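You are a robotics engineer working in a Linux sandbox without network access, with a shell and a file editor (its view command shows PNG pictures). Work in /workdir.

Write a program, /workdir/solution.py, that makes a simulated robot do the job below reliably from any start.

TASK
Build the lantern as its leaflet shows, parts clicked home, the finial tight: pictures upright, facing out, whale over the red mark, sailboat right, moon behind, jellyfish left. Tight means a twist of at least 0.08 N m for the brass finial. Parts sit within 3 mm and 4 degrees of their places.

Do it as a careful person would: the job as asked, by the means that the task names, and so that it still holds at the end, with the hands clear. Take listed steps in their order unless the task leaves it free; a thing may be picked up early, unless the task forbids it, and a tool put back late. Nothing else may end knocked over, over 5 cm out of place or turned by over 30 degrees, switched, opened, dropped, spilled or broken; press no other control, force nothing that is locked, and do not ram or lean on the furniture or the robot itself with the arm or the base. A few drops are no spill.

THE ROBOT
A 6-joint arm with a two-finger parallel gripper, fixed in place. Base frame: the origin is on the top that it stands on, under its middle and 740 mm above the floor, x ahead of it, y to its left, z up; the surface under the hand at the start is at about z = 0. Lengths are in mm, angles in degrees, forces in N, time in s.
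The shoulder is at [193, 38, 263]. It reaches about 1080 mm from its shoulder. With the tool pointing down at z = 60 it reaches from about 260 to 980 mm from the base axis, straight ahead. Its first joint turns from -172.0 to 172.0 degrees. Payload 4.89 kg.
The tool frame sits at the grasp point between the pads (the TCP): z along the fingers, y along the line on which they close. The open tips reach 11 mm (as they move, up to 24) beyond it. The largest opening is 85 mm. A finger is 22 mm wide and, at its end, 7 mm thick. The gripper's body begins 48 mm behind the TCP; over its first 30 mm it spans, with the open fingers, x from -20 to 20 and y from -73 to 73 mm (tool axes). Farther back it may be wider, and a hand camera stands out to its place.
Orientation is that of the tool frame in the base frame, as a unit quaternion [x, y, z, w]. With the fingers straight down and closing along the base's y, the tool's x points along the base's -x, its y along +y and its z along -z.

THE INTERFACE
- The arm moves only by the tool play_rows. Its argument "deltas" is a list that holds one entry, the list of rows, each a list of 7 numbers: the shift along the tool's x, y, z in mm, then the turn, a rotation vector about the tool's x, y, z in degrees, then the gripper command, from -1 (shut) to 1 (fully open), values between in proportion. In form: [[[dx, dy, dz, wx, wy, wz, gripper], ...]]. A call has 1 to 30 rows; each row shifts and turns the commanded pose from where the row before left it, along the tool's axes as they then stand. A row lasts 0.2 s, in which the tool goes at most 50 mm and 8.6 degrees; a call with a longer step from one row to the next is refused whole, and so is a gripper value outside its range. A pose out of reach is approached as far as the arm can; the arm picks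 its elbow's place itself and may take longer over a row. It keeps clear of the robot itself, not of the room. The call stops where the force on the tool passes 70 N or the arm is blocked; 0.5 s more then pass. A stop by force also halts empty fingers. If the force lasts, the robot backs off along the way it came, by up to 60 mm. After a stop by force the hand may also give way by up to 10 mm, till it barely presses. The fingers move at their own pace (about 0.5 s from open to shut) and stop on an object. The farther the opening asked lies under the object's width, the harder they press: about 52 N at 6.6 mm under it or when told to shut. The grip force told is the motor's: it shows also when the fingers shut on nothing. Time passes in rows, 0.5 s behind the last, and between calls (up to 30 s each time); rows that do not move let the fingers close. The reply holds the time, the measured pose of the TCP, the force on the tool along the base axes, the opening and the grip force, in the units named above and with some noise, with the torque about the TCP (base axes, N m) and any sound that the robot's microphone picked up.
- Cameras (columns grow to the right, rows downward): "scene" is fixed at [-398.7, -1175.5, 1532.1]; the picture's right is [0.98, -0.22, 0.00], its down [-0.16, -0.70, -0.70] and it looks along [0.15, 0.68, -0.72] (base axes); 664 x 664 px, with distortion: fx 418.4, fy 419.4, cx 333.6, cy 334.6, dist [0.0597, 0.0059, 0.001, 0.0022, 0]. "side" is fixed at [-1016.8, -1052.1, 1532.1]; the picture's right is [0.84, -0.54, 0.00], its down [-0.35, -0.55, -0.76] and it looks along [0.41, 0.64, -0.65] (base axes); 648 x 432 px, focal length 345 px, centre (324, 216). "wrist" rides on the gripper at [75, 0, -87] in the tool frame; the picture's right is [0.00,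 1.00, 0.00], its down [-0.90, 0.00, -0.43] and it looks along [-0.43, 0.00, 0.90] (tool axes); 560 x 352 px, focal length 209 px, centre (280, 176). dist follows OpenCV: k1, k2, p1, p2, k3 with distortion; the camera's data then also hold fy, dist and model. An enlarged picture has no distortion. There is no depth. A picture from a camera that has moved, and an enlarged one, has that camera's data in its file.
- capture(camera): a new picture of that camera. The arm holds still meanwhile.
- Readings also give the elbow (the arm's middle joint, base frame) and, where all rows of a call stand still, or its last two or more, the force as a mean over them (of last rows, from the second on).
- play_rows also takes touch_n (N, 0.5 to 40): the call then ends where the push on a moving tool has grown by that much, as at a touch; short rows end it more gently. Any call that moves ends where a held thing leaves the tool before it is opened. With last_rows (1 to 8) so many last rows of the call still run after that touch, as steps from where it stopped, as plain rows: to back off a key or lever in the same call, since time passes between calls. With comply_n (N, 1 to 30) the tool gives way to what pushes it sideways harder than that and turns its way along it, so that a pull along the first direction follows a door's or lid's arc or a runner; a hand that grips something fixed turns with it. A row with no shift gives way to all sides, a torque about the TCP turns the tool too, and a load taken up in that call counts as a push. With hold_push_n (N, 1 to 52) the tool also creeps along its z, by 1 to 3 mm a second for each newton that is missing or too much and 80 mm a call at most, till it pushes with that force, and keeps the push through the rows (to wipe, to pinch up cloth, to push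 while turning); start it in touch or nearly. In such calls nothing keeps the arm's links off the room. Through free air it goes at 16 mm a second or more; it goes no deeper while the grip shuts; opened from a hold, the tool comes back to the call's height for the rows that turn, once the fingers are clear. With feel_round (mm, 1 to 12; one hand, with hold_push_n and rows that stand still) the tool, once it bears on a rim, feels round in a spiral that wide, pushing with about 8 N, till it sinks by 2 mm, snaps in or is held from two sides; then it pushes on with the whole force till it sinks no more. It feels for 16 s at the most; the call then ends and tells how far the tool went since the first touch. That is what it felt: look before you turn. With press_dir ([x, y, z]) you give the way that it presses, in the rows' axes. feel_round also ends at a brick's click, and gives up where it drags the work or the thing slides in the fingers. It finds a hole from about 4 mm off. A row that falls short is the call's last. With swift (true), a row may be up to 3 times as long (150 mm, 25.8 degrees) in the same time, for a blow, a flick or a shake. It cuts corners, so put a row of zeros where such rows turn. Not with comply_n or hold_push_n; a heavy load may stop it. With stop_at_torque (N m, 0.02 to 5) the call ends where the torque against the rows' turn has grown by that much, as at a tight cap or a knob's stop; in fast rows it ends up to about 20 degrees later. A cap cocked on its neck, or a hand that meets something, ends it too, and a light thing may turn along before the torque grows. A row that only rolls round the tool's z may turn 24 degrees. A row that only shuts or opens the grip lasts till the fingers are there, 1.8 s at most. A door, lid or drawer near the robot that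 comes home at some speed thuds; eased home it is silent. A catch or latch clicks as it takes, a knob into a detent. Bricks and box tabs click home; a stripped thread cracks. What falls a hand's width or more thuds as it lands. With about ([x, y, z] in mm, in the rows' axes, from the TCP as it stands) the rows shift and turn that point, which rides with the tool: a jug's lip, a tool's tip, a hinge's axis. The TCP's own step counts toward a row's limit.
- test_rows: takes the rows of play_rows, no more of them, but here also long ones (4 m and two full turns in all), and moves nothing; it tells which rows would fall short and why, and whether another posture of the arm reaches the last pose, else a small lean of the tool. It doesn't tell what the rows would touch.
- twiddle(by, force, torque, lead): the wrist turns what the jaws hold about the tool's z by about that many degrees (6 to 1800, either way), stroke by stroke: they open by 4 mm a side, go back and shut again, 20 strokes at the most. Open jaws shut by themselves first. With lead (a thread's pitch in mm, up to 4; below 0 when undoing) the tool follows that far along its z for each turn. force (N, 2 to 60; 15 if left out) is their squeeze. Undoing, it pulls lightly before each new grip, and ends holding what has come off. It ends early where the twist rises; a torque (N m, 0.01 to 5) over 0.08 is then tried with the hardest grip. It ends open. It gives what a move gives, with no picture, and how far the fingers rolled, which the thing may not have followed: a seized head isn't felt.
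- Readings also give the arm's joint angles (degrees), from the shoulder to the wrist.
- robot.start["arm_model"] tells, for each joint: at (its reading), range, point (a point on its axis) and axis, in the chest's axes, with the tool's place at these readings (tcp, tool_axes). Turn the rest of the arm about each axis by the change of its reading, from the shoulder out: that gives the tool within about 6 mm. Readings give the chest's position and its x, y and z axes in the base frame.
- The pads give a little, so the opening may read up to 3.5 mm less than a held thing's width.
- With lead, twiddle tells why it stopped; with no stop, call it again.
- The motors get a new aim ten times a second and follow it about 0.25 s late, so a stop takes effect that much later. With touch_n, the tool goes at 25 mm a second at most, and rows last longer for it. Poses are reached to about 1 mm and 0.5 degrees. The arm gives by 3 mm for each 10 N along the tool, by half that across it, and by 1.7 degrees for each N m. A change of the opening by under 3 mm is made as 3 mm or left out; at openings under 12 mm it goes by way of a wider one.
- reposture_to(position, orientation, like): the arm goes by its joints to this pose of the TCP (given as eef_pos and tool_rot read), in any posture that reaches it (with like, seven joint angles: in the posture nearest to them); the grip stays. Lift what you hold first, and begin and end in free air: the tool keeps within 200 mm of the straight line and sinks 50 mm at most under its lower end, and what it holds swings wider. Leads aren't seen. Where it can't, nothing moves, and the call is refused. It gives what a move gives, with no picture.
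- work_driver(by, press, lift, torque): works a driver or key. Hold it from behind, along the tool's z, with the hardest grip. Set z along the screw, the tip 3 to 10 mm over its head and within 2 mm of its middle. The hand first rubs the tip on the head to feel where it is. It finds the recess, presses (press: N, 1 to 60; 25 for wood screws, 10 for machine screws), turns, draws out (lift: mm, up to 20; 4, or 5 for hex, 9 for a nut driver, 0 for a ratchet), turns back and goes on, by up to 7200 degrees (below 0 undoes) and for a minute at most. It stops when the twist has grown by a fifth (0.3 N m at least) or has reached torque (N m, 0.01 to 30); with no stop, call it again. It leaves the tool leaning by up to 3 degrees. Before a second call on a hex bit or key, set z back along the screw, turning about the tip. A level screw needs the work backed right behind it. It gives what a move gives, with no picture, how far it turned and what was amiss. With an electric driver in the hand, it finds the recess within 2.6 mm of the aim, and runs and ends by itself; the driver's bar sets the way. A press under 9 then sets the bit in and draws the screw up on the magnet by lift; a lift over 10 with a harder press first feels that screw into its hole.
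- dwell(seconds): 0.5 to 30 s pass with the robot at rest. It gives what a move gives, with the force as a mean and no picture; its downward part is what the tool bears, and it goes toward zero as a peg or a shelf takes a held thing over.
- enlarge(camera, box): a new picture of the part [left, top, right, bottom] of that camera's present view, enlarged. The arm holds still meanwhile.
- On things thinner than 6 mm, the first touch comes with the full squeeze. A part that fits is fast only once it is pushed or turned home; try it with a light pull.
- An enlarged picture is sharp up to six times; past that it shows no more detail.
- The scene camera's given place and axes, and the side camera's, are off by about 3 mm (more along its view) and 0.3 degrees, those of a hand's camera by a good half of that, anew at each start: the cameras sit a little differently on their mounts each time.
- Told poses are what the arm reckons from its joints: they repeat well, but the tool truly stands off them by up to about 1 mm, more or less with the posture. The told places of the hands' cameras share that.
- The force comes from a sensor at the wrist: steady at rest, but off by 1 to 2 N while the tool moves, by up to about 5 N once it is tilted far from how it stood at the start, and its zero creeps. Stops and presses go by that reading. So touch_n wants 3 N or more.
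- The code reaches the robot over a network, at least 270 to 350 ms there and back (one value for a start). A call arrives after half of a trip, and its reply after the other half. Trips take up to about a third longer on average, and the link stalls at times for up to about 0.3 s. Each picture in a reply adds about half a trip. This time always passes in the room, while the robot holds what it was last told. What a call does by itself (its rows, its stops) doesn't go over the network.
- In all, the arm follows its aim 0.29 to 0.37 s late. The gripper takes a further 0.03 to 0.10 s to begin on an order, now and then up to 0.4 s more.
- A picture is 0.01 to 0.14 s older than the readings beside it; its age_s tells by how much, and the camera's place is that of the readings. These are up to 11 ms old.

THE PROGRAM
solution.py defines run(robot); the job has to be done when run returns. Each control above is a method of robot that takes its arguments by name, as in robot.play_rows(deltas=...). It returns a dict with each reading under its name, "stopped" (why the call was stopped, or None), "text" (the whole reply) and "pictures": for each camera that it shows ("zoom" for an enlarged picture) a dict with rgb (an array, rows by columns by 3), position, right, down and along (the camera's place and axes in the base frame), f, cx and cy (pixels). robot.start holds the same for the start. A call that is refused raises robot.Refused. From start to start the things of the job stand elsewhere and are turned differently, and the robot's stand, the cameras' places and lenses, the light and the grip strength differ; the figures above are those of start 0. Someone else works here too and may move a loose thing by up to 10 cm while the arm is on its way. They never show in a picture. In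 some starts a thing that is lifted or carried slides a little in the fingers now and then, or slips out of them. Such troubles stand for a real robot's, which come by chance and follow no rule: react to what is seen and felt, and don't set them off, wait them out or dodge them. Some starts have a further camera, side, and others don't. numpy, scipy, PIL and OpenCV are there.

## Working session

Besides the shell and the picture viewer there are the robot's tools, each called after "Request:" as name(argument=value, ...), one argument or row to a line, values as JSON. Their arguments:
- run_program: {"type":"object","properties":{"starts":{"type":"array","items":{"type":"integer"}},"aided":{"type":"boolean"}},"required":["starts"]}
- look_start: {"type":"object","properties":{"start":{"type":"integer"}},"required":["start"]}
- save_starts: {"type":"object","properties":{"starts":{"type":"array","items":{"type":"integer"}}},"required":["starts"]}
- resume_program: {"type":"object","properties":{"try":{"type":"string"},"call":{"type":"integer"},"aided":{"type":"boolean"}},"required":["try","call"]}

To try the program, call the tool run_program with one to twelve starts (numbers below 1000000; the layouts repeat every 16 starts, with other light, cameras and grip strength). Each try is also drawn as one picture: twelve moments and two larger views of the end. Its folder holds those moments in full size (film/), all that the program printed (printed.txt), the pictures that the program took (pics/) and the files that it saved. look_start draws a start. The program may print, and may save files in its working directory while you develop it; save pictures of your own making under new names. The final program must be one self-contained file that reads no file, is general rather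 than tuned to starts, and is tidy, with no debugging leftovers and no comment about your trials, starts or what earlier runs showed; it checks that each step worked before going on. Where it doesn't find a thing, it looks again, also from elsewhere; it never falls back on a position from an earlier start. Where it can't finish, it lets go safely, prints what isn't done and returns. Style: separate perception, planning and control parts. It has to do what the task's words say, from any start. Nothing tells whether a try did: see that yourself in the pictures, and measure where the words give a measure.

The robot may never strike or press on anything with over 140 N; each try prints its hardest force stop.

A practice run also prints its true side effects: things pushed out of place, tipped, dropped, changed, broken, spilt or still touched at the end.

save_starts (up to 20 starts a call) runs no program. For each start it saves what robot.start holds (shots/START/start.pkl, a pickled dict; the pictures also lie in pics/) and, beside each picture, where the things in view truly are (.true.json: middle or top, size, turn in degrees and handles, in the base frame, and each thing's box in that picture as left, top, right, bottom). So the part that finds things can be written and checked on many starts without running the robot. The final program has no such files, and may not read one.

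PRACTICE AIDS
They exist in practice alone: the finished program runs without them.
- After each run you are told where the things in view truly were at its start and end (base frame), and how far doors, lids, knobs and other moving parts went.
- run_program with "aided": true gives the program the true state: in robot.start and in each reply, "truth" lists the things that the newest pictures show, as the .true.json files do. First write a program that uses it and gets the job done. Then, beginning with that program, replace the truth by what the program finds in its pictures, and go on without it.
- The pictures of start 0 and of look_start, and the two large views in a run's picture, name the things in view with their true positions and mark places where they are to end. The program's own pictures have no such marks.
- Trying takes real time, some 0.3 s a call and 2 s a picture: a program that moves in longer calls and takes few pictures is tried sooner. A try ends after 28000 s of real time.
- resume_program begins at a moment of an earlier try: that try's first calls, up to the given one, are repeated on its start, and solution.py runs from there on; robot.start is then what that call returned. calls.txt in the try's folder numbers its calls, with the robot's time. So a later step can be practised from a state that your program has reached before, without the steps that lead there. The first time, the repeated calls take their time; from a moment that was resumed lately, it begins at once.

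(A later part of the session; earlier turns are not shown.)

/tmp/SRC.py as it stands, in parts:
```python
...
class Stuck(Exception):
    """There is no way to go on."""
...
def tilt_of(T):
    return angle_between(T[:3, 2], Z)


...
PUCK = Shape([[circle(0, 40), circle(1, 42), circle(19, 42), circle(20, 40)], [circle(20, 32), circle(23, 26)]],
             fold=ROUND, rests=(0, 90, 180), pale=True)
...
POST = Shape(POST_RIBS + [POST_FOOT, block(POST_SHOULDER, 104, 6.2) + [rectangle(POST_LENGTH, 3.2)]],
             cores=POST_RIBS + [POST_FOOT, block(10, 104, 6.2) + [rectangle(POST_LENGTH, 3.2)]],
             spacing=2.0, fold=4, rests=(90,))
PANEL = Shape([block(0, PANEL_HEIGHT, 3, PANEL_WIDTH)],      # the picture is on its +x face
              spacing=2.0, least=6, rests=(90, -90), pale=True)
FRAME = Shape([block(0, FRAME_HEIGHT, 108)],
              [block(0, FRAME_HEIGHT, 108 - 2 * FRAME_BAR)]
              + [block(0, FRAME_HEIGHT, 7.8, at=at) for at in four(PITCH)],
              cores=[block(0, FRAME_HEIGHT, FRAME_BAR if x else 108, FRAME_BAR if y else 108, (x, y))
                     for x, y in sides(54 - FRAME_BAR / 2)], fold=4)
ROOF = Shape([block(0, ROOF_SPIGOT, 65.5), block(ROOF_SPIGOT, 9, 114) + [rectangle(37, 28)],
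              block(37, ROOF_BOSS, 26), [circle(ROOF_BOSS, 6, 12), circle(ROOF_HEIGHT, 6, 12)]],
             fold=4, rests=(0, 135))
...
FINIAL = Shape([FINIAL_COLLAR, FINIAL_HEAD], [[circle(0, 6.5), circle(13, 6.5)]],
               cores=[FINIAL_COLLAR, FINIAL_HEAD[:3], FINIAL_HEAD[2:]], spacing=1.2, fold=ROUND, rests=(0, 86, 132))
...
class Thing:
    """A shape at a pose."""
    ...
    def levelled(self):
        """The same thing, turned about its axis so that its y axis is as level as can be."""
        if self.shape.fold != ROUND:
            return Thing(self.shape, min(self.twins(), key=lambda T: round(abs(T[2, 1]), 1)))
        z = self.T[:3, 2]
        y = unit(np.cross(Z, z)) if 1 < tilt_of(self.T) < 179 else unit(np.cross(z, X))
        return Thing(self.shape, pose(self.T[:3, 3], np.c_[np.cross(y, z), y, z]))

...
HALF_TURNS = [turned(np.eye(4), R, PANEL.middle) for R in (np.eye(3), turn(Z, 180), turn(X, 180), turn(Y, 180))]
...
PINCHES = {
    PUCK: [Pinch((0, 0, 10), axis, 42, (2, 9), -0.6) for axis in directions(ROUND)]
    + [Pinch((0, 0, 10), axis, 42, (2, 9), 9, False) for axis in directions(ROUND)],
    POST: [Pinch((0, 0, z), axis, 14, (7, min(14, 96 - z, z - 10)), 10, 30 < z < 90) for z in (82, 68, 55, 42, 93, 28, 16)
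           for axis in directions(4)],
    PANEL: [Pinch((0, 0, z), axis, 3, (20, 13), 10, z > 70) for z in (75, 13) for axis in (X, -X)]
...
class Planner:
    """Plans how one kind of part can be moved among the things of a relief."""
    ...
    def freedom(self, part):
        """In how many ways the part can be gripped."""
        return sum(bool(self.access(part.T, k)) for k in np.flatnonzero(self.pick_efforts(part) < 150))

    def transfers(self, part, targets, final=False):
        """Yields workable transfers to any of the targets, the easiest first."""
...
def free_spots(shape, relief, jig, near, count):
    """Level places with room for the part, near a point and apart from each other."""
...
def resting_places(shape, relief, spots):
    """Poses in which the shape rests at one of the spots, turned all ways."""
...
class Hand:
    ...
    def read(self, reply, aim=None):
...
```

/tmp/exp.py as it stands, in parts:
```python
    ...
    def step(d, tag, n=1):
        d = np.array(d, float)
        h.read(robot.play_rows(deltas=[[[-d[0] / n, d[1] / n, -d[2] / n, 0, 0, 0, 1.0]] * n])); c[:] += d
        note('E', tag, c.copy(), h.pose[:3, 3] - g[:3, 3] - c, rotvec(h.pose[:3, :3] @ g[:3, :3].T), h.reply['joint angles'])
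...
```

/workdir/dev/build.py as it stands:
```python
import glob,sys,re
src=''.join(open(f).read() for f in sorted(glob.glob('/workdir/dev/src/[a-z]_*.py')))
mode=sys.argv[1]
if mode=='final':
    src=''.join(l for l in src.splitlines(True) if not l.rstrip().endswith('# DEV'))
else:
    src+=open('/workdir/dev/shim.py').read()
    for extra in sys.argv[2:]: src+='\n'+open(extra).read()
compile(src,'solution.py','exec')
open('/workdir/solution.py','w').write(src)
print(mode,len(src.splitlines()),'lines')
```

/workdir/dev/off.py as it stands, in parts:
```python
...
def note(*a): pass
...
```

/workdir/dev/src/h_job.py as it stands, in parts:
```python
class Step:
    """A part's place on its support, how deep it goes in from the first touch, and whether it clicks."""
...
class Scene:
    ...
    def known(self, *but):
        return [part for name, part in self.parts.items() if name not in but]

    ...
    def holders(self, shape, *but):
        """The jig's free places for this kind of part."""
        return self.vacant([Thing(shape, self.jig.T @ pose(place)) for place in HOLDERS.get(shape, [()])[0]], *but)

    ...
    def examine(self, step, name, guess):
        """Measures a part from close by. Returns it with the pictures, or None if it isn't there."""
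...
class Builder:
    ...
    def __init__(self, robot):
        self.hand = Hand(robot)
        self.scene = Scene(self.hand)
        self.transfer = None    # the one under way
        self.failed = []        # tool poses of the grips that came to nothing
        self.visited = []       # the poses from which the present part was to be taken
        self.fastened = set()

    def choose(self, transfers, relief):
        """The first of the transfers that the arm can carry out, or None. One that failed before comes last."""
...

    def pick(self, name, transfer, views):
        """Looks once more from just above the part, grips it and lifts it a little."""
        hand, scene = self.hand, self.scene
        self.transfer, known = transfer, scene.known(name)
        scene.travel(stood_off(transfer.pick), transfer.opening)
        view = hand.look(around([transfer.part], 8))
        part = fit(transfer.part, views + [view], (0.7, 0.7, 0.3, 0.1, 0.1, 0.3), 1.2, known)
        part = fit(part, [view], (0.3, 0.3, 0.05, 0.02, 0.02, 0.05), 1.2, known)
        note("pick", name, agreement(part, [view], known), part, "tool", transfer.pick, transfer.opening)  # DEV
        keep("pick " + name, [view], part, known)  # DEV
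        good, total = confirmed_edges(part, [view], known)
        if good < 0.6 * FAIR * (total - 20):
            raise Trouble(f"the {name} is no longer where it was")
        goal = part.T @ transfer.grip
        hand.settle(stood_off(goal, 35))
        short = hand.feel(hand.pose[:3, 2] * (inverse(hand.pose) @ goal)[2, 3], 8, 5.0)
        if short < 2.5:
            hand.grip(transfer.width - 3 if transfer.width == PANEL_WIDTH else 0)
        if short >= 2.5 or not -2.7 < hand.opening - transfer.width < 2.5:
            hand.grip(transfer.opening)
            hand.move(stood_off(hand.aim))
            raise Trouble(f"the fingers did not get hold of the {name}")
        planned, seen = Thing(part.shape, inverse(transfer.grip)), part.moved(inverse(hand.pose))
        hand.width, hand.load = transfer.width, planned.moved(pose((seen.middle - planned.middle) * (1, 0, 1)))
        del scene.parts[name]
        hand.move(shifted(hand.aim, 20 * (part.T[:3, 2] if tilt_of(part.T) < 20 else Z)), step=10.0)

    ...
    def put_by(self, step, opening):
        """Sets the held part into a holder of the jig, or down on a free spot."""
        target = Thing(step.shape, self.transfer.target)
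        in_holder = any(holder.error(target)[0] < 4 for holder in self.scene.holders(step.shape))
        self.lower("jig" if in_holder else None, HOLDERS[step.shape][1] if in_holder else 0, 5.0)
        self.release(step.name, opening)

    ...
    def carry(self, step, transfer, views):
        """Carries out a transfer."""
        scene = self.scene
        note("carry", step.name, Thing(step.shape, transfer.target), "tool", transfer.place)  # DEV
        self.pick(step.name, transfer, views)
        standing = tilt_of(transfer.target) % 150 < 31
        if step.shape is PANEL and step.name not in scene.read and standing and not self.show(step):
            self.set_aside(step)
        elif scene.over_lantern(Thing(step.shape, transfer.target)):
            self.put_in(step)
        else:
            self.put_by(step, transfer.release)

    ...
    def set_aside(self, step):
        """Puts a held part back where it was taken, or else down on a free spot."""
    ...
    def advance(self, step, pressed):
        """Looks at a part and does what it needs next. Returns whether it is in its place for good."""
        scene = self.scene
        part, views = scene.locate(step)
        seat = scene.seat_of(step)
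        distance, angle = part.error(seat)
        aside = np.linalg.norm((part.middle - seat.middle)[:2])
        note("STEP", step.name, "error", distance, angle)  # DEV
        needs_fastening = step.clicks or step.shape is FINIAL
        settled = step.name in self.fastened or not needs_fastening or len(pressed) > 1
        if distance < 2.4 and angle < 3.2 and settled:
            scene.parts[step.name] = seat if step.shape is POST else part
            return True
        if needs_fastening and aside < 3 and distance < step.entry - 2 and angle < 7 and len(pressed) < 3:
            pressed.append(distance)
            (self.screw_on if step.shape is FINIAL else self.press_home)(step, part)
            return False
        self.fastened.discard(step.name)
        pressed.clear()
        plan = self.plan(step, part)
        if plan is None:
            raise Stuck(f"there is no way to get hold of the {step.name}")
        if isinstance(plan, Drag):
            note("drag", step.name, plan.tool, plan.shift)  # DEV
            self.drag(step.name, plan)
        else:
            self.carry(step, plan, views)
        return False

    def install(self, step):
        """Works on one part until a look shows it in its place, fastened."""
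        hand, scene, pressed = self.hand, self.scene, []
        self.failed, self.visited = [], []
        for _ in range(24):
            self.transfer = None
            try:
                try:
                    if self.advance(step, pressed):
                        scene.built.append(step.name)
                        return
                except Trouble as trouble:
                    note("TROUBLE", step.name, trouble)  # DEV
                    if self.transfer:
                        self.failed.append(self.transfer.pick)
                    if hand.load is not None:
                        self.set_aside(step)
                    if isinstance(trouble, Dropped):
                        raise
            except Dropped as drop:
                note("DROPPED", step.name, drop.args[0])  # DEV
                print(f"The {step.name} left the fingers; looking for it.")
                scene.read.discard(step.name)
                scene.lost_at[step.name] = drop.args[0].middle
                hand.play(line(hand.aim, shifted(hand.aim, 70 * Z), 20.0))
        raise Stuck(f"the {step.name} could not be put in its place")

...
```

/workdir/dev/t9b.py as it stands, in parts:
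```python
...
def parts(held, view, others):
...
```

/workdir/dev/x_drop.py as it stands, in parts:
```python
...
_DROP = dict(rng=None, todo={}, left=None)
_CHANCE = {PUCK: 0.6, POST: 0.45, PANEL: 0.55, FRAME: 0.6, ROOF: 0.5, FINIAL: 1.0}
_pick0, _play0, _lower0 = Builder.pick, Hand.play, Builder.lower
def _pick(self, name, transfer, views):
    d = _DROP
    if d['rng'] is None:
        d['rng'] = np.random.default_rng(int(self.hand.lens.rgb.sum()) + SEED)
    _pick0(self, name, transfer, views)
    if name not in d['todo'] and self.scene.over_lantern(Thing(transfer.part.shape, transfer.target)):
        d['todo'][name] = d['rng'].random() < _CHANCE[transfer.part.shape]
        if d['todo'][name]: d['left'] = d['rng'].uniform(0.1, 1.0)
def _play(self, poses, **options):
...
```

```bash
cd /workdir/dev; python3 - <<'EOF'
p='src/h_job.py'; s=open(p).read()
s=s.replace('''    def pick(self, name, transfer, views):
        """Looks once more from just above the part, grips it and lifts it a little."""
        hand, scene = self.hand, self.scene
        self.transfer, known = transfer, scene.known(name)
''','''    def make_room(self, step, part):
        """Takes away a loose neighbour that keeps the hand from the part. A post that stands is used first instead."""
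        scene = self.scene
        loose = [name for name, other in scene.parts.items()
                 if other.shape in PINCHES and name not in scene.built + [step.name]]
        for name in sorted(loose, key=lambda name: np.linalg.norm(scene.parts[name].middle - part.middle))[:5]:
            other = scene.parts[name]
            if other.shape is step.shape is POST and tilt_of(other.T) < 10 < tilt_of(part.T):
                scene.parts[name], scene.parts[step.name] = part, other
                return
            if Planner(step.shape, scene.relief(step.name, name)).freedom(part.levelled()):
                errand, relief = Step(name, other.shape, "base", None, 0), scene.relief(name)
                found = scene.examine(errand, name, other)
                if not found:
                    return
                scene.parts[name], views = found
                rests = resting_places(other.shape, relief, free_spots(other.shape, relief, scene.jig, other.middle, 30))
                stands = [T for T in rests if tilt_of(T) < 1 and np.linalg.norm(T[:3, 3] - part.middle) > 150]
                stands += [holder.T @ flip for holder in scene.holders(other.shape)
                           for flip in (HALF_TURNS if other.shape is PANEL else [np.eye(4)])]
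                transfer = self.choose(Planner(other.shape, relief).transfers(found[0], stands), relief)
                if transfer:
                    note("make room", name, Thing(other.shape, transfer.target))  # DEV
                    self.pick(errand, transfer, views)
                    self.put_by(errand, transfer.release)
                    return
        raise Stuck(f"there is no way to get hold of the {step.name}")

    def pick(self, step, transfer, views):
        """Looks once more from just above the part, grips it and lifts it a little."""
        hand, scene, name = self.hand, self.scene, step.name
        self.transfer, self.moving, known = transfer, step, scene.known(name)
''')
s=s.replace("        self.pick(step.name, transfer, views)","        self.pick(step, transfer, views)")
s=s.replace('''        if plan is None:
            raise Stuck(f"there is no way to get hold of the {step.name}")
        if isinstance(plan, Drag):''','''        if plan is None:
            self.make_room(step, part)
        elif isinstance(plan, Drag):''')
s=s.replace('''        self.transfer = None    # the one under way
''','''        self.transfer = None    # the one under way
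        self.moving = None      # the step whose part it moves
''')
s=s.replace("                        self.set_aside(step)\n                    if isinstance","                        self.set_aside(self.moving)\n                    if isinstance")
s=s.replace('''                print(f"The {step.name} left the fingers; looking for it.")
                scene.read.discard(step.name)
                scene.lost_at[step.name] = drop.args[0].middle''','''                print(f"The {self.moving.name} left the fingers; looking for it.")
                scene.read.discard(self.moving.name)
                scene.lost_at[self.moving.name] = drop.args[0].middle''')
open(p,'w').write(s)
p='x_drop.py'; s=open(p).read()
s=s.replace("def _pick(self, name, transfer, views):\n    d = _DROP","def _pick(self, step, transfer, views):\n    d = _DROP; name = step.name").replace("_pick0(self, name,","_pick0(self, step,")
s=s.replace("_CHANCE = {PUCK: 0.6, POST: 0.45, PANEL: 0.55, FRAME: 0.6, ROOF: 0.5, FINIAL: 1.0}","_CHANCE = {PUCK: 0.3, POST: 0.15, PANEL: 0.7, FRAME: 0.7, ROOF: 0.6, FINIAL: 1.0}")
s=s.replace("d['rng'].uniform(0.1, 1.0)","d['rng'].uniform(0.15, 0.75)")
open(p,'w').write(s)
EOF
python3 build.py dev x_drop.py
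```

```text
dev 2134 lines
```

Request:
run_program(
  starts=[10,13,15,18],
  aided=true,
)

```text
start 10: the program ran to its end; ended at 809 s after 400 calls; force stops 0; side effects: none; picture: runs/018_start10/film.png
truly, at the start (base frame, mm): whale panel middle [200.0, -255.0, 53.0], turned -90.0 degrees; sailboat panel middle [310.0, -365.0, 53.0], turned -90.0 degrees; moon panel middle [200.0, -365.0, 53.0], turned -90.0 degrees; jellyfish panel middle [310.0, -255.0, 53.0], turned -90.0 degrees; lantern top frame middle [323.0, -620.0, 24.0], turned -90.0 degrees; led puck middle [223.0, -591.0, 21.0], turned -170.0 degrees; grooved post middle [307.0, -712.0, 63.0], turned -90.0 degrees; grooved post middle [307.0, -758.0, 63.0], turned -90.0 degrees; grooved post middle [353.0, -712.0, 63.0], turned -90.0 degrees; grooved post middle [353.0, -758.0, 63.0], turned -90.0 degrees; lantern roof middle [187.0, -692.0, 40.0], turned 0.0 degrees; brass finial middle [167.0, -605.0, 21.0], turned -90.0 degrees; lantern base middle [235.0, -490.0, 18.0], turned -90.0 degrees; slotted jig plate middle [265.0, -490.0, 12.0], turned -90.0 degrees
truly, at the end (base frame, mm): whale panel middle [193.0, -489.0, 71.0], turned -90.0 degrees; sailboat panel middle [248.0, -489.0, 50.0], turned -40.0 degrees; moon panel middle [200.0, -365.0, 53.0], turned -90.0 degrees; jellyfish panel middle [310.0, -255.0, 53.0], turned -90.0 degrees; lantern top frame middle [323.0, -620.0, 24.0], turned -90.0 degrees; led puck middle [235.0, -489.0, 28.0], turned -170.0 degrees; grooved post middle [194.0, -448.0, 70.0], turned -90.0 degrees; grooved post middle [194.0, -530.0, 70.0], turned -90.0 degrees; grooved post middle [276.0, -448.0, 70.0],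 turned -90.0 degrees; grooved post middle [276.0, -530.0, 70.0], turned -90.0 degrees; lantern roof middle [187.0, -692.0, 40.0], turned 0.0 degrees; brass finial middle [167.0, -605.0, 21.0], turned -90.0 degrees; lantern base middle [235.0, -489.0, 18.0], turned -90.0 degrees; slotted jig plate middle [265.0, -490.0, 12.0], turned -90.0 degrees; lantern leaflet middle [521.0, -460.0, 133.0], turned -88.0 degrees
The post 3 left the fingers; looking for it.
The post 4 left the fingers; looking for it.
The whale panel left the fingers; looking for it.
The sailboat panel left the fingers; looking for it.
Stopped: there is no way to get hold of the sailboat panel.
Not done: sailboat panel, moon panel, jellyfish panel, top frame, roof, finial

start 13: the program ran to its end; ended at 1292 s after 556 calls; force stops 0; side effects: none; picture: runs/018_start13/film.png
truly, at the start (base frame, mm): whale panel middle [200.0, -255.0, 53.0], turned -90.0 degrees; sailboat panel middle [310.0, -365.0, 53.0], turned -90.0 degrees; moon panel middle [200.0, -365.0, 53.0], turned -90.0 degrees; jellyfish panel middle [310.0, -255.0, 53.0], turned -90.0 degrees; lantern top frame middle [323.0, -620.0, 24.0], turned -90.0 degrees; led puck middle [225.0, -605.0, 21.0], turned -90.0 degrees; grooved post middle [307.0, -712.0, 63.0], turned -90.0 degrees; grooved post middle [307.0, -758.0, 63.0], turned -90.0 degrees; grooved post middle [353.0, -712.0, 63.0], turned -90.0 degrees; grooved post middle [353.0, -758.0, 63.0], turned -90.0 degrees; lantern roof middle [210.0, -722.0, 40.0], turned -90.0 degrees; brass finial middle [165.0, -637.0, 21.0], turned 98.0 degrees; lantern leaflet middle [555.0, -514.0, 133.0], turned -88.0 degrees
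truly, at the end (base frame, mm): whale panel middle [193.0, -490.0, 71.0], turned -90.0 degrees; sailboat panel middle [234.0, -530.0, 71.0], turned 0.0 degrees; moon panel middle [276.0, -489.0, 71.0], turned 90.0 degrees; jellyfish panel middle [235.0, -449.0, 71.0], turned 180.0 degrees; lantern top frame middle [234.0, -489.0, 121.0], turned -89.0 degrees; led puck middle [234.0, -489.0, 28.0], turned -90.0 degrees; grooved post middle [194.0, -448.0, 70.0], turned -90.0 degrees; grooved post middle [193.0, -530.0, 70.0], turned -90.0 degrees; grooved post middle [276.0, -448.0, 70.0], turned -90.0 degrees; grooved post middle [275.0, -530.0, 70.0], turned -90.0 degrees; lantern roof middle [234.0, -489.0, 149.0], turned -89.0 degrees; brass finial middle [234.0, -489.0, 181.0], turned 101.0 degrees; lantern base middle [234.0, -489.0, 18.0], turned -90.0 degrees; slotted jig plate middle [265.0, -490.0, 12.0], turned -90.0 degrees; lantern leaflet middle [555.0, -514.0, 133.0], turned -88.0 degrees
The sailboat panel left the fingers; looking for it.
The moon panel left the fingers; looking for it.
The jellyfish panel left the fingers; looking for it.
The finial left the fingers; looking for it.
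The lantern is built.

start 15: the program ran to its end; ended at 159 s after 98 calls; force stops 0; side effects: none; picture: runs/018_start15/film.png
truly, at the start (base frame, mm): whale panel middle [200.0, -255.0, 53.0], turned -90.0 degrees; sailboat panel middle [310.0, -365.0, 53.0], turned -90.0 degrees; moon panel middle [200.0, -365.0, 53.0], turned -90.0 degrees; jellyfish panel middle [310.0, -255.0, 53.0], turned -90.0 degrees; lantern top frame middle [323.0, -620.0, 24.0], turned -90.0 degrees; led puck middle [225.0, -618.0, 21.0], turned 139.0 degrees; grooved post middle [307.0, -712.0, 63.0], turned -90.0 degrees; grooved post middle [307.0, -758.0, 63.0], turned -90.0 degrees; grooved post middle [353.0, -712.0, 63.0], turned -90.0 degrees; grooved post middle [353.0, -758.0, 63.0], turned -90.0 degrees; lantern roof middle [130.0, -736.0, 38.0], turned -103.0 degrees; brass finial middle [122.0, -573.0, 11.0], turned 78.0 degrees; lantern leaflet middle [521.0, -436.0, 133.0], turned -96.0 degrees; lantern base middle [235.0, -490.0, 18.0], turned -90.0 degrees; slotted jig plate middle [265.0, -490.0, 12.0], turned -90.0 degrees
truly, at the end (base frame, mm): whale panel middle [200.0, -255.0, 53.0], turned -90.0 degrees; sailboat panel middle [310.0, -365.0, 53.0], turned -90.0 degrees; moon panel middle [200.0, -365.0, 53.0], turned -90.0 degrees; jellyfish panel middle [310.0, -255.0, 53.0], turned -90.0 degrees; lantern top frame middle [323.0, -620.0, 24.0], turned -90.0 degrees; led puck middle [225.0, -618.0, 21.0], turned 139.0 degrees; grooved post middle [307.0, -712.0, 63.0], turned -90.0 degrees; grooved post middle [307.0, -758.0, 63.0], turned -90.0 degrees; grooved post middle [353.0, -712.0, 63.0], turned -90.0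 degrees; grooved post middle [353.0, -758.0, 63.0], turned -90.0 degrees; lantern roof middle [130.0, -736.0, 38.0], turned -103.0 degrees; brass finial middle [122.0, -573.0, 11.0], turned 78.0 degrees; lantern base middle [235.0, -490.0, 18.0], turned -90.0 degrees; lantern leaflet middle [521.0, -436.0, 133.0], turned -96.0 degrees; slotted jig plate middle [265.0, -490.0, 12.0], turned -90.0 degrees
Stopped: the LED puck is nowhere to be seen.
Not done: LED puck, post 1, post 2, post 3, post 4, whale panel, sailboat panel, moon panel, jellyfish panel, top frame, roof, finial

start 18: the program ran to its end; ended at 1938 s after 902 calls; force stops 0; side effects: none; picture: runs/018_start18/film.png
truly, at the start (base frame, mm): whale panel middle [200.0, -255.0, 53.0], turned -90.0 degrees; sailboat panel middle [310.0, -365.0, 53.0], turned -90.0 degrees; moon panel middle [200.0, -365.0, 53.0], turned -90.0 degrees; jellyfish panel middle [310.0, -255.0, 53.0], turned -90.0 degrees; lantern top frame middle [323.0, -620.0, 24.0], turned -90.0 degrees; led puck middle [134.0, -490.0, 17.0], turned 54.0 degrees; grooved post middle [307.0, -712.0, 63.0], turned -90.0 degrees; grooved post middle [307.0, -758.0, 63.0], turned -90.0 degrees; grooved post middle [353.0, -712.0, 63.0], turned -90.0 degrees; grooved post middle [353.0, -758.0, 63.0], turned -90.0 degrees; lantern roof middle [133.0, -765.0, 38.0], turned -14.0 degrees; brass finial middle [238.0, -602.0, 21.0], turned -92.0 degrees; lantern leaflet middle [528.0, -408.0, 133.0], turned -97.0 degrees; slotted jig plate middle [265.0, -490.0, 12.0], turned -90.0 degrees; lantern base middle [235.0, -490.0, 18.0], turned -90.0 degrees
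truly, at the end (base frame, mm): whale panel middle [194.0, -489.0, 71.0], turned -91.0 degrees; sailboat panel middle [235.0, -530.0, 71.0], turned -1.0 degrees; moon panel middle [276.0, -490.0, 71.0], turned 89.0 degrees; jellyfish panel middle [236.0, -449.0, 71.0], turned 179.0 degrees; lantern top frame middle [235.0, -490.0, 121.0], turned -91.0 degrees; led puck middle [235.0, -490.0, 28.0], turned 39.0 degrees; grooved post middle [195.0, -448.0, 70.0], turned 89.0 degrees; grooved post middle [193.0, -530.0, 70.0], turned -91.0 degrees; grooved post middle [277.0, -450.0, 70.0], turned -91.0 degrees; grooved post middle [275.0, -532.0, 70.0], turned -91.0 degrees; lantern roof middle [235.0, -490.0, 149.0], turned -1.0 degrees; brass finial middle [235.0, -490.0, 181.0], turned -100.0 degrees; lantern base middle [235.0, -490.0, 18.0], turned -91.0 degrees; slotted jig plate middle [265.0, -490.0, 12.0], turned -90.0 degrees; lantern leaflet middle [528.0, -408.0, 133.0], turned -97.0 degrees
The LED puck left the fingers; looking for it.
The post 2 left the fingers; looking for it.
The post 3 left the fingers; looking for it.
The post 3 left the fingers; looking for it.
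The whale panel left the fingers; looking for it.
The sailboat panel left the fingers; looking for it.
The top frame left the fingers; looking for it.
The roof left the fingers; looking for it.
The finial left the fingers; looking for it.
The finial left the fingers; looking for it.
The lantern is built.
```

```bash
cd /workdir; ls runs | tail -20; ls runs/018_start15; wc -l dev/src/*.py; cat runs/018_start15/printed.txt | tail -20; grep -v '^      \.' runs/018_start15/log.txt | tail -40
```

```text
014_start12
014_start14
014_start3
014_start4
014_start5
014_start7
014_start9
015_start0
016_start0
016_start3
016_start5
016_start9
017_start10
017_start13
017_start5
017_start8
018_start10
018_start13
018_start15
018_start18
calls.txt
film
film.png
k001_calibrate.pkl
k002_survey.pkl
k003_examine_LED_puck.pkl
k004_search_LED_puck.pkl
k005_search_LED_puck.pkl
k006_search_LED_puck.pkl
k007_search_LED_puck.pkl
log.txt
pics
printed.txt
solution.py
   104 dev/src/a_geometry.py
   284 dev/src/b_models.py
   168 dev/src/c_perception.py
   263 dev/src/d_search.py
    82 dev/src/e_pictures.py
   370 dev/src/f_planning.py
   151 dev/src/g_control.py
   637 dev/src/h_job.py
  2059 total
Stopped: the LED puck is nowhere to be seen.
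Not done: LED puck, post 1, post 2, post 3, post 4, whale panel, sailboat panel, moon panel, jellyfish panel, top frame, roof, finial
find base 0.90 [238.0 -490.6 18.0 y-0.0 t0.0]
   truth lantern base [235.0, -490.0, 18.0] -90.00 0 # 1
mount (76.78 0.12 -86.72) (-0.06 0.12 -0.09) 0.87
leaflet 0.81 [522.6 -432.0 132.5 y-5.9 t0.0]
survey roof 0.78 [130.4 -735.8 38.4 y-103.6 t10.8]
survey finial 0.44 [124.9 -576.4 11.2 y-82.2 t80.5]
survey LED puck 0.57 [184.4 -365.0 44.8 y164.9 t100.7]
examine LED puck 0.08 [184.6 -364.8 43.3 y166.3 t101.8] guess [184.4 -365.0 44.8 y164.9 t100.7]
   truth led puck [225.0, -618.0, 21.0] 139.00 0 # 3
search LED puck
search LED puck
   truth led puck [225.0, -618.0, 21.0] 139.00 0 # 6
search LED puck 0.30 [150.8 -117.2 25.3 y-0.0 t85.2]
   truth led puck [225.0, -618.0, 21.0] 139.00 0 # 7
search LED puck 0.49 [-24.1 -207.0 18.4 y22.4 t135.1] 0.36 [-6.2 -232.1 20.1 y-91.9 t45.9]
```

```bash
cd /workdir/dev; cat src/a_geometry.py src/b_models.py
```

```text
"""Builds the picture lantern: LED puck, posts, panels, top frame, roof and finial.

The file has four parts: models of the things, perception (edge fitting in the
hand camera's pictures), planning (grips, clearances, resting places) and control.
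Lengths are in mm, angles in degrees and forces in N. A pose is a 4 x 4 matrix.
"""
import functools
import itertools
import re

import cv2
import numpy as np
from scipy.spatial import ConvexHull
from scipy.spatial.transform import Rotation

X, Y, Z = np.eye(3)


class Trouble(Exception):
    """A step did not go as planned."""


class Dropped(Trouble):
    """The held part has left the fingers."""


class Stuck(Exception):
    """There is no way to go on."""


# ----------------------------------------------------------------------------
# Geometry
# ----------------------------------------------------------------------------

def unit(v):
    v = np.asarray(v, float)
    return v / np.maximum(np.linalg.norm(v, axis=-1, keepdims=True), 1e-9)


def turn(axis, degrees):
    return Rotation.from_rotvec(unit(axis) * degrees, degrees=True).as_matrix()


def rotvec(R):
    return Rotation.from_matrix(R).as_rotvec(degrees=True)


def angle_between(a, b):
    return float(np.degrees(np.arccos(np.clip(unit(a) @ unit(b), -1, 1))))


def swing(a, b):
    """The smallest rotation that takes direction a to direction b."""
    axis = np.cross(a, b)
    if np.linalg.norm(axis) < 1e-9:
        axis = np.cross(a, X if abs(unit(a)[0]) < 0.9 else Y)
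    return turn(axis, angle_between(a, b))


def pose(t=(0, 0, 0), R=None):
    T = np.eye(4)
    T[:3, 3] = t
    if R is not None:
        T[:3, :3] = R
    return T


def upright(t, yaw=0.0):
    return pose(t, turn(Z, yaw))


def inverse(T):
    return pose(-T[:3, :3].T @ T[:3, 3], T[:3, :3].T)


def apply(T, points):
    return np.asarray(points, float) @ T[:3, :3].T + T[:3, 3]


def shifted(T, by):
    return pose(T[:3, 3] + by, T[:3, :3])


def turned(T, R, about):
    """The pose after the rotation R about a point, both in the outer frame."""
    return pose(about + R @ (T[:3, 3] - about), R @ T[:3, :3])


def tilt_of(T):
    return angle_between(T[:3, 2], Z)


def yaw_of(T):
    R = swing(T[:3, 2], Z) @ T[:3, :3]
    return float(np.degrees(np.arctan2(R[1, 0], R[0, 0])))


def wrap(angle, period=360.0):
    return (angle + period / 2) % period - period / 2


def grid(*axes):
    return np.stack(np.meshgrid(*axes, indexing="ij"), -1).reshape(-1, len(axes)).astype(float)


# ----------------------------------------------------------------------------
# Models of the things. A part's origin is the middle of its foot, with z up.
# ----------------------------------------------------------------------------

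def rectangle(z, wide, deep=None, at=(0, 0)):
    a, b = wide / 2, (deep or wide) / 2
    return np.array([[a, b, z], [-a, b, z], [-a, -b, z], [a, -b, z]]) + [*at, 0]


def circle(z, diameter, corners=24):
    a = np.arange(corners) * 2 * np.pi / corners
    return np.c_[diameter / 2 * np.cos(a), diameter / 2 * np.sin(a), np.full(corners, z)]


def block(z0, z1, wide, deep=None, at=(0, 0)):
    return [rectangle(z0, wide, deep, at), rectangle(z1, wide, deep, at)]


class Solid:
    """A convex body, given by points."""

    def __init__(self, points):
        points = np.vstack(points)
        hull = ConvexHull(points)
        self.corners = points[hull.vertices]
        self.triangles = points[hull.simplices]
        self.planes = np.unique(np.round(hull.equations, 5), axis=0)

    def distance(self, points):
        """A lower bound of the points' distances; below zero inside."""
        return (points @ self.planes[:, :3].T + self.planes[:, 3]).max(1)

    def hides(self, points, eye):
        """Which points lie behind or in the body, seen from the eye."""
        start = points @ self.planes[:, :3].T + self.planes[:, 3] + 0.15
        rate = (eye - points) @ self.planes[:, :3].T
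        rate[np.abs(rate) < 1e-9] = 1e-9
        cut = -start / rate
        enter = np.where(rate < 0, cut, 0.0).max(1)
        return np.maximum(enter, 0.0) < np.where(rate > 0, cut, 1.0).min(1)

    def skin(self, spacing):
        """Points spread over the surface."""
        points = []
        for a, b, c in self.triangles:
            n = int(max(np.linalg.norm([b - a, c - a, c - b], axis=1)) / spacing) + 2
            w = grid(np.linspace(0, 1, n), np.linspace(0, 1, n))
            w = w[w.sum(1) < 1.001]
            points.append(a + w[:, :1] * (b - a) + w[:, 1:] * (c - a))
        points = np.vstack(points)
        keep = np.unique(np.floor(points / (0.7 * spacing)), axis=0, return_index=True)[1]
        return np.vstack([points[keep], self.corners])


class Shape:
    """A rigid thing: convex solids, and points along the edges that a camera can see.

    bodies and hollows are stacks of rings; cores, if given, replace the bodies as solids.
    fold tells in how many turns about z it looks the same, rests at which tilts it can lie,
    pale whether it may be burnt out in a picture.
    The edge points lie spacing apart, but each edge gets at least the least number of them.
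    """

    def __init__(self, bodies, hollows=(), cores=None, spacing=3.0, least=0, fold=1, rests=(0,), pale=False):
        self.fold, self.rests, self.pale = fold, rests, pale
        self.solids = [Solid(rings) for rings in cores or bodies]
        self.hollows = [Solid(rings) for rings in hollows]
        self.corners = np.vstack([s.corners for s in self.solids])
        self.middle = (self.corners.min(0) + self.corners.max(0)) / 2
        self.radius = float(np.linalg.norm(self.corners - self.middle, axis=1).max())
        self.skin = np.vstack([s.skin(5.0) for s in self.solids])
        for hollow in self.hollows:
            self.skin = self.skin[hollow.distance(self.skin) > 0.01]
        edges = [e for rings in bodies for e in self._edges(rings, 1)]
        edges += [e for rings in hollows for e in self._edges(rings, -1)]
        rows = []
        for k, (a, b, first, second, smooth) in enumerate(edges):
            n = max(least, int(np.linalg.norm(b - a) / spacing + (1 if smooth else k * 0.618 % 1)))
            rows += [[*(a + (b - a) * (i + 0.5) / n), *unit(b - a), *first, *second, smooth] for i in range(n)]
        rows = np.array(rows)
        rows = rows[np.all([s.distance(rows[:, :3]) > -0.3 for s in self.solids], axis=0)]
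        self.points, self.tangents, self.first, self.second = np.split(rows[:, :12], 4, axis=1)
        self.smooth = rows[:, 12] > 0

    @staticmethod
    def _edges(rings, side):
        n = len(rings[0])
        faces = [np.tile(-Z, (n, 1))]
        for low, high in zip(rings, rings[1:]):
            faces.append(side * unit(np.cross(np.roll(low, -1, 0) - low, high - low)))
        faces.append(np.tile(Z, (n, 1)))
        for k, ring in enumerate(rings):
            for i in range(n):
                below, above = faces[k][i], faces[k + 1][i]
                yield ring[i], ring[(i + 1) % n], below, above, n > 4 and below @ above > 0.9
                if k and side > 0:
                    yield rings[k - 1][i], ring[i], faces[k][i - 1], faces[k][i], n > 4

    def facing(self, eye, pick=slice(None)):
        """Which edge points are turned toward the eye (or eyes), in the shape's frame."""
        points, first, second = self.points[pick], self.first[pick], self.second[pick]
        a = eye @ first.T > (points * first).sum(1)
        b = eye @ second.T > (points * second).sum(1)
        return np.where(self.smooth[pick], a ^ b, a | b)


def four(offset):
    return [(x * offset, y * offset) for x in (1, -1) for y in (1, -1)]


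def sides(offset):
    return [(offset, 0), (0, offset), (-offset, 0), (0, -offset)]


ROUND = 24              # the fold of a round part
PITCH = 41.0            # posts and panels stand this far from the lantern's axis
BASE_HEIGHT = 18.0
SOCKET_FLOOR = 8.0      # floor of the puck's recess and of the posts' sockets
POST_LENGTH, POST_SHOULDER = 106.0, 99.0
PANEL_WIDTH, PANEL_HEIGHT = 75.0, 88.0
FRAME_HEIGHT, FRAME_BAR = 9.0, 20.8
ROOF_SPIGOT, ROOF_BOSS, ROOF_HEIGHT = 7.0, 51.0, 62.0
PLATE_HEIGHT = 9.0
RED_MARK = np.array([-51.5, 0.0, BASE_HEIGHT])

BASE = Shape([block(0, BASE_HEIGHT, 108)],
             [block(SOCKET_FLOOR, BASE_HEIGHT, 10.3, at=at) for at in four(PITCH)]
             + [[circle(SOCKET_FLOOR, 43, 32), circle(BASE_HEIGHT, 43, 32)]])
PUCK = Shape([[circle(0, 40), circle(1, 42), circle(19, 42), circle(20, 40)], [circle(20, 32), circle(23, 26)]],
             fold=ROUND, rests=(0, 90, 180), pale=True)
POST_RIBS = [block(10, 96, 5, at=at) + [rectangle(POST_SHOULDER, 3, at=at)] for at in four(4.5)]
POST_FOOT = [rectangle(0, 6.5)] + block(2, 10, 9.5)
POST = Shape(POST_RIBS + [POST_FOOT, block(POST_SHOULDER, 104, 6.2) + [rectangle(POST_LENGTH, 3.2)]],
             cores=POST_RIBS + [POST_FOOT, block(10, 104, 6.2) + [rectangle(POST_LENGTH, 3.2)]],
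             spacing=2.0, fold=4, rests=(90,))
PANEL = Shape([block(0, PANEL_HEIGHT, 3, PANEL_WIDTH)],      # the picture is on its +x face
              spacing=2.0, least=6, rests=(90, -90), pale=True)
FRAME = Shape([block(0, FRAME_HEIGHT, 108)],
              [block(0, FRAME_HEIGHT, 108 - 2 * FRAME_BAR)]
              + [block(0, FRAME_HEIGHT, 7.8, at=at) for at in four(PITCH)],
              cores=[block(0, FRAME_HEIGHT, FRAME_BAR if x else 108, FRAME_BAR if y else 108, (x, y))
                     for x, y in sides(54 - FRAME_BAR / 2)], fold=4)
ROOF = Shape([block(0, ROOF_SPIGOT, 65.5), block(ROOF_SPIGOT, 9, 114) + [rectangle(37, 28)],
              block(37, ROOF_BOSS, 26), [circle(ROOF_BOSS, 6, 12), circle(ROOF_HEIGHT, 6, 12)]],
             fold=4, rests=(0, 135))
FINIAL_COLLAR = [circle(0, 14.3), circle(4, 14.3)]
FINIAL_HEAD = [circle(4, 22), circle(14, 22), circle(18, 12), circle(24, 4.4)]
FINIAL = Shape([FINIAL_COLLAR, FINIAL_HEAD], [[circle(0, 6.5), circle(13, 6.5)]],
               cores=[FINIAL_COLLAR, FINIAL_HEAD[:3], FINIAL_HEAD[2:]], spacing=1.2, fold=ROUND, rests=(0, 86, 132))

# The jig, in the frame of the base that lies in its nest. The leaflet stands behind it.
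PANEL_SLOTS = [(-35, 235, 0), (75, 235, 0), (-35, 125, 0), (75, 125, 0)]
POST_HOLES = [(95 + x, -245 + y, 1) for x, y in four(23)]
FRAME_REST = (88, -130, 10)
JIG = Shape([block(-PLATE_HEIGHT, 0, 240, 600, (30, 0)), block(0, 10, 70, at=(95, -245))]
            + [block(0, 15, 20, 88, at[:2]) for at in PANEL_SLOTS]
            + [block(0, 10, 100, 8, (88, -130 + y)) for y in (23, -23)]
            + [block(0, 8, 8 if x else 64, 8 if y else 64, (x, y)) for x, y in sides(59)],
            [block(0, 15, 4.2, 77, at[:2]) for at in PANEL_SLOTS]
            + [block(1, 10, 10.3, at=at[:2]) for at in POST_HOLES], spacing=5.0)
LEAFLET = Shape([[rectangle(0, 185, 420, (92.5, 0)), rectangle(265, 2, 420, (184, 0))]], spacing=6.0)
KEEP_OUT = Shape([[rectangle(0, 230, 450, (101, 0)), rectangle(265, 76, 450, (178, 0))]], spacing=50.0)  # around it
BEHIND_JIG = pose((179, -20, -PLATE_HEIGHT))
WORK_AREA = np.array([[-260, -480], [260, 400]])

# The hand, in the tool frame.
CAMERA = np.array([75.0, 0.0, -87.0])
WRIST = [Solid(block(-80, -48, 40, 76)), Solid([circle(-235, 80, 12), circle(-78, 80, 12)]),
         Solid(block(-135, -78, 24, 36, (-46, 0))), Solid(block(-122, -76, 66, 32, (68, 0))),
         Solid([circle(-310, 120, 12), circle(-180, 120, 12)])]


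def tip_depth(opening):
    """How far the finger tips lie beyond the TCP."""
    return float(np.interp(opening, [0, 22, 42, 60, 73, 85], [24.0, 24.1, 22.2, 18.9, 15.3, 10.7]))


@functools.lru_cache(maxsize=None)
def fingers(opening):
    """Pads, their backings and the links behind them."""
    inner, tip = opening / 2, tip_depth(opening)
    pieces = [(11, [(0, 0), (7, 0), (7, 38), (0, 38)]),
              (9, [(5, 6), (11, 6), (13, 12), (13, 38), (5, 38)]),
              (15, [(1, 37), (31, 36), (35, 45), (70 - inner, 78), (68 - inner, tip + 85),
                    (10 - inner, tip + 65), (0, 50)])]
    return [Solid([[x, side * (inner + y), tip - back] for y, back in outline for x in (-half, half)])
            for half, outline in pieces for side in (1, -1)]


class Thing:
    """A shape at a pose."""

    def __init__(self, shape, T):
        self.shape, self.T = shape, T

    @property
    def middle(self):
        return apply(self.T, self.shape.middle)

    def moved(self, by):
        return Thing(self.shape, by @ self.T)

    def twins(self):
        """All poses in which it looks the same."""
        return [self.T @ upright((0, 0, 0), 360 * k / self.shape.fold) for k in range(self.shape.fold)]

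    def error(self, other):
        """How far it is from another pose of its shape: in mm and in degrees."""
        angle = min(np.linalg.norm(rotvec(T[:3, :3].T @ self.T[:3, :3])) for T in other.twins())
        if self.shape.fold == ROUND:
            angle = angle_between(self.T[:3, 2], other.T[:3, 2])
        return float(np.linalg.norm(self.middle - other.middle)), angle

    def hides(self, points, eye):
        back = inverse(self.T)
        points, eye = apply(back, points), apply(back, eye)
        return np.any([s.hides(points, eye) for s in self.shape.solids], axis=0)

    def depth(self, points):
        """How deep the points lie in its material; below zero outside."""
        points = apply(inverse(self.T), points)
        inside = np.max([-solid.distance(points) for solid in self.shape.solids], axis=0)
        return np.min([inside] + [hollow.distance(points) for hollow in self.shape.hollows], axis=0)

    def has_room(self, others):
        """Whether it keeps out of the table and the other things, given that it may be some 3 mm off."""
        skin, meetings = apply(self.T, self.shape.skin), []
        for other in others:
            apart = np.linalg.norm(self.middle - other.middle) > self.shape.radius + other.shape.radius
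            if other.shape is not KEEP_OUT and not apart:
                theirs = apply(other.T, other.shape.skin)
                meetings += [(other, skin[other.depth(skin) > -3], 1), (self, theirs[self.depth(theirs) > -3], -1)]
        return skin[:, 2].min() > -3 and any(
            all(thing.depth(points + side * shift).max(initial=0) < 0.9 for thing, points, side in meetings)
            for shift in grid(*[(0, -2.2, 2.2)] * 3))

    def levelled(self):
        """The same thing, turned about its axis so that its y axis is as level as can be."""
        if self.shape.fold != ROUND:
            return Thing(self.shape, min(self.twins(), key=lambda T: round(abs(T[2, 1]), 1)))
        z = self.T[:3, 2]
        y = unit(np.cross(Z, z)) if 1 < tilt_of(self.T) < 179 else unit(np.cross(z, X))
        return Thing(self.shape, pose(self.T[:3, 3], np.c_[np.cross(y, z), y, z]))

    def at_rest(self, relief):
        """The thing in the nearest attitude in which it can lie on a level surface, set down on the relief."""
        ups = [T[:3, :3] @ turn(Y, -tilt) @ Z for T in self.levelled().twins() for tilt in self.shape.rests]
        T = turned(self.T, swing(max(ups, key=lambda up: up[2]), Z), self.middle)
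        return Thing(self.shape, shifted(T, relief.lack(apply(T, self.shape.skin), "inner") * Z))


class Relief:
    """The heights of all that stands on the table, on a raster of 1 mm around a centre."""

    SIZE = 1200

    def __init__(self, things, centre):
        self.origin = np.round(centre[:2]) - self.SIZE // 2
        self.exact = np.zeros((self.SIZE, self.SIZE), np.float32)
        for thing in things:
            for solid in thing.shape.solids:
                self._add(solid, thing.T)
        self.inner = cv2.erode(self.exact, np.ones((5, 5), np.uint8))
        self.close, self.wide = (cv2.dilate(self.exact, np.ones((n, n), np.uint8)) for n in (3, 19))

    def _add(self, solid, T):
        cells = self._cells(apply(T, solid.corners))
        (x0, y0), (x1, y1) = cells.min(0), cells.max(0) + 1
        normals = solid.planes[:, :3] @ T[:3, :3].T
        rise = np.where(np.abs(normals[:, 2]) < 1e-5, 1e-5, normals[:, 2])
        xy = grid(np.arange(x0, x1), np.arange(y0, y1)) + self.origin
        z = (normals @ T[:3, 3] - solid.planes[:, 3] - xy @ normals[:, :2].T) / rise
        top, bottom = z[:, rise > 0].min(1), z[:, rise < 0].max(1)
        patch = self.exact[x0:x1, y0:y1]
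        np.maximum(patch, np.where(top >= bottom, top, 0).reshape(patch.shape), out=patch)

    def _cells(self, points):
        return np.clip(np.round(points[..., :2] - self.origin), 0, self.SIZE - 1).astype(int)

    def lack(self, points, margin="close"):
        """How far the points have to rise to be clear, with an inner, exact, close or wide margin sideways."""
        cells = self._cells(points)
        return (getattr(self, margin)[cells[..., 0], cells[..., 1]] - points[..., 2]).max(-1)
```

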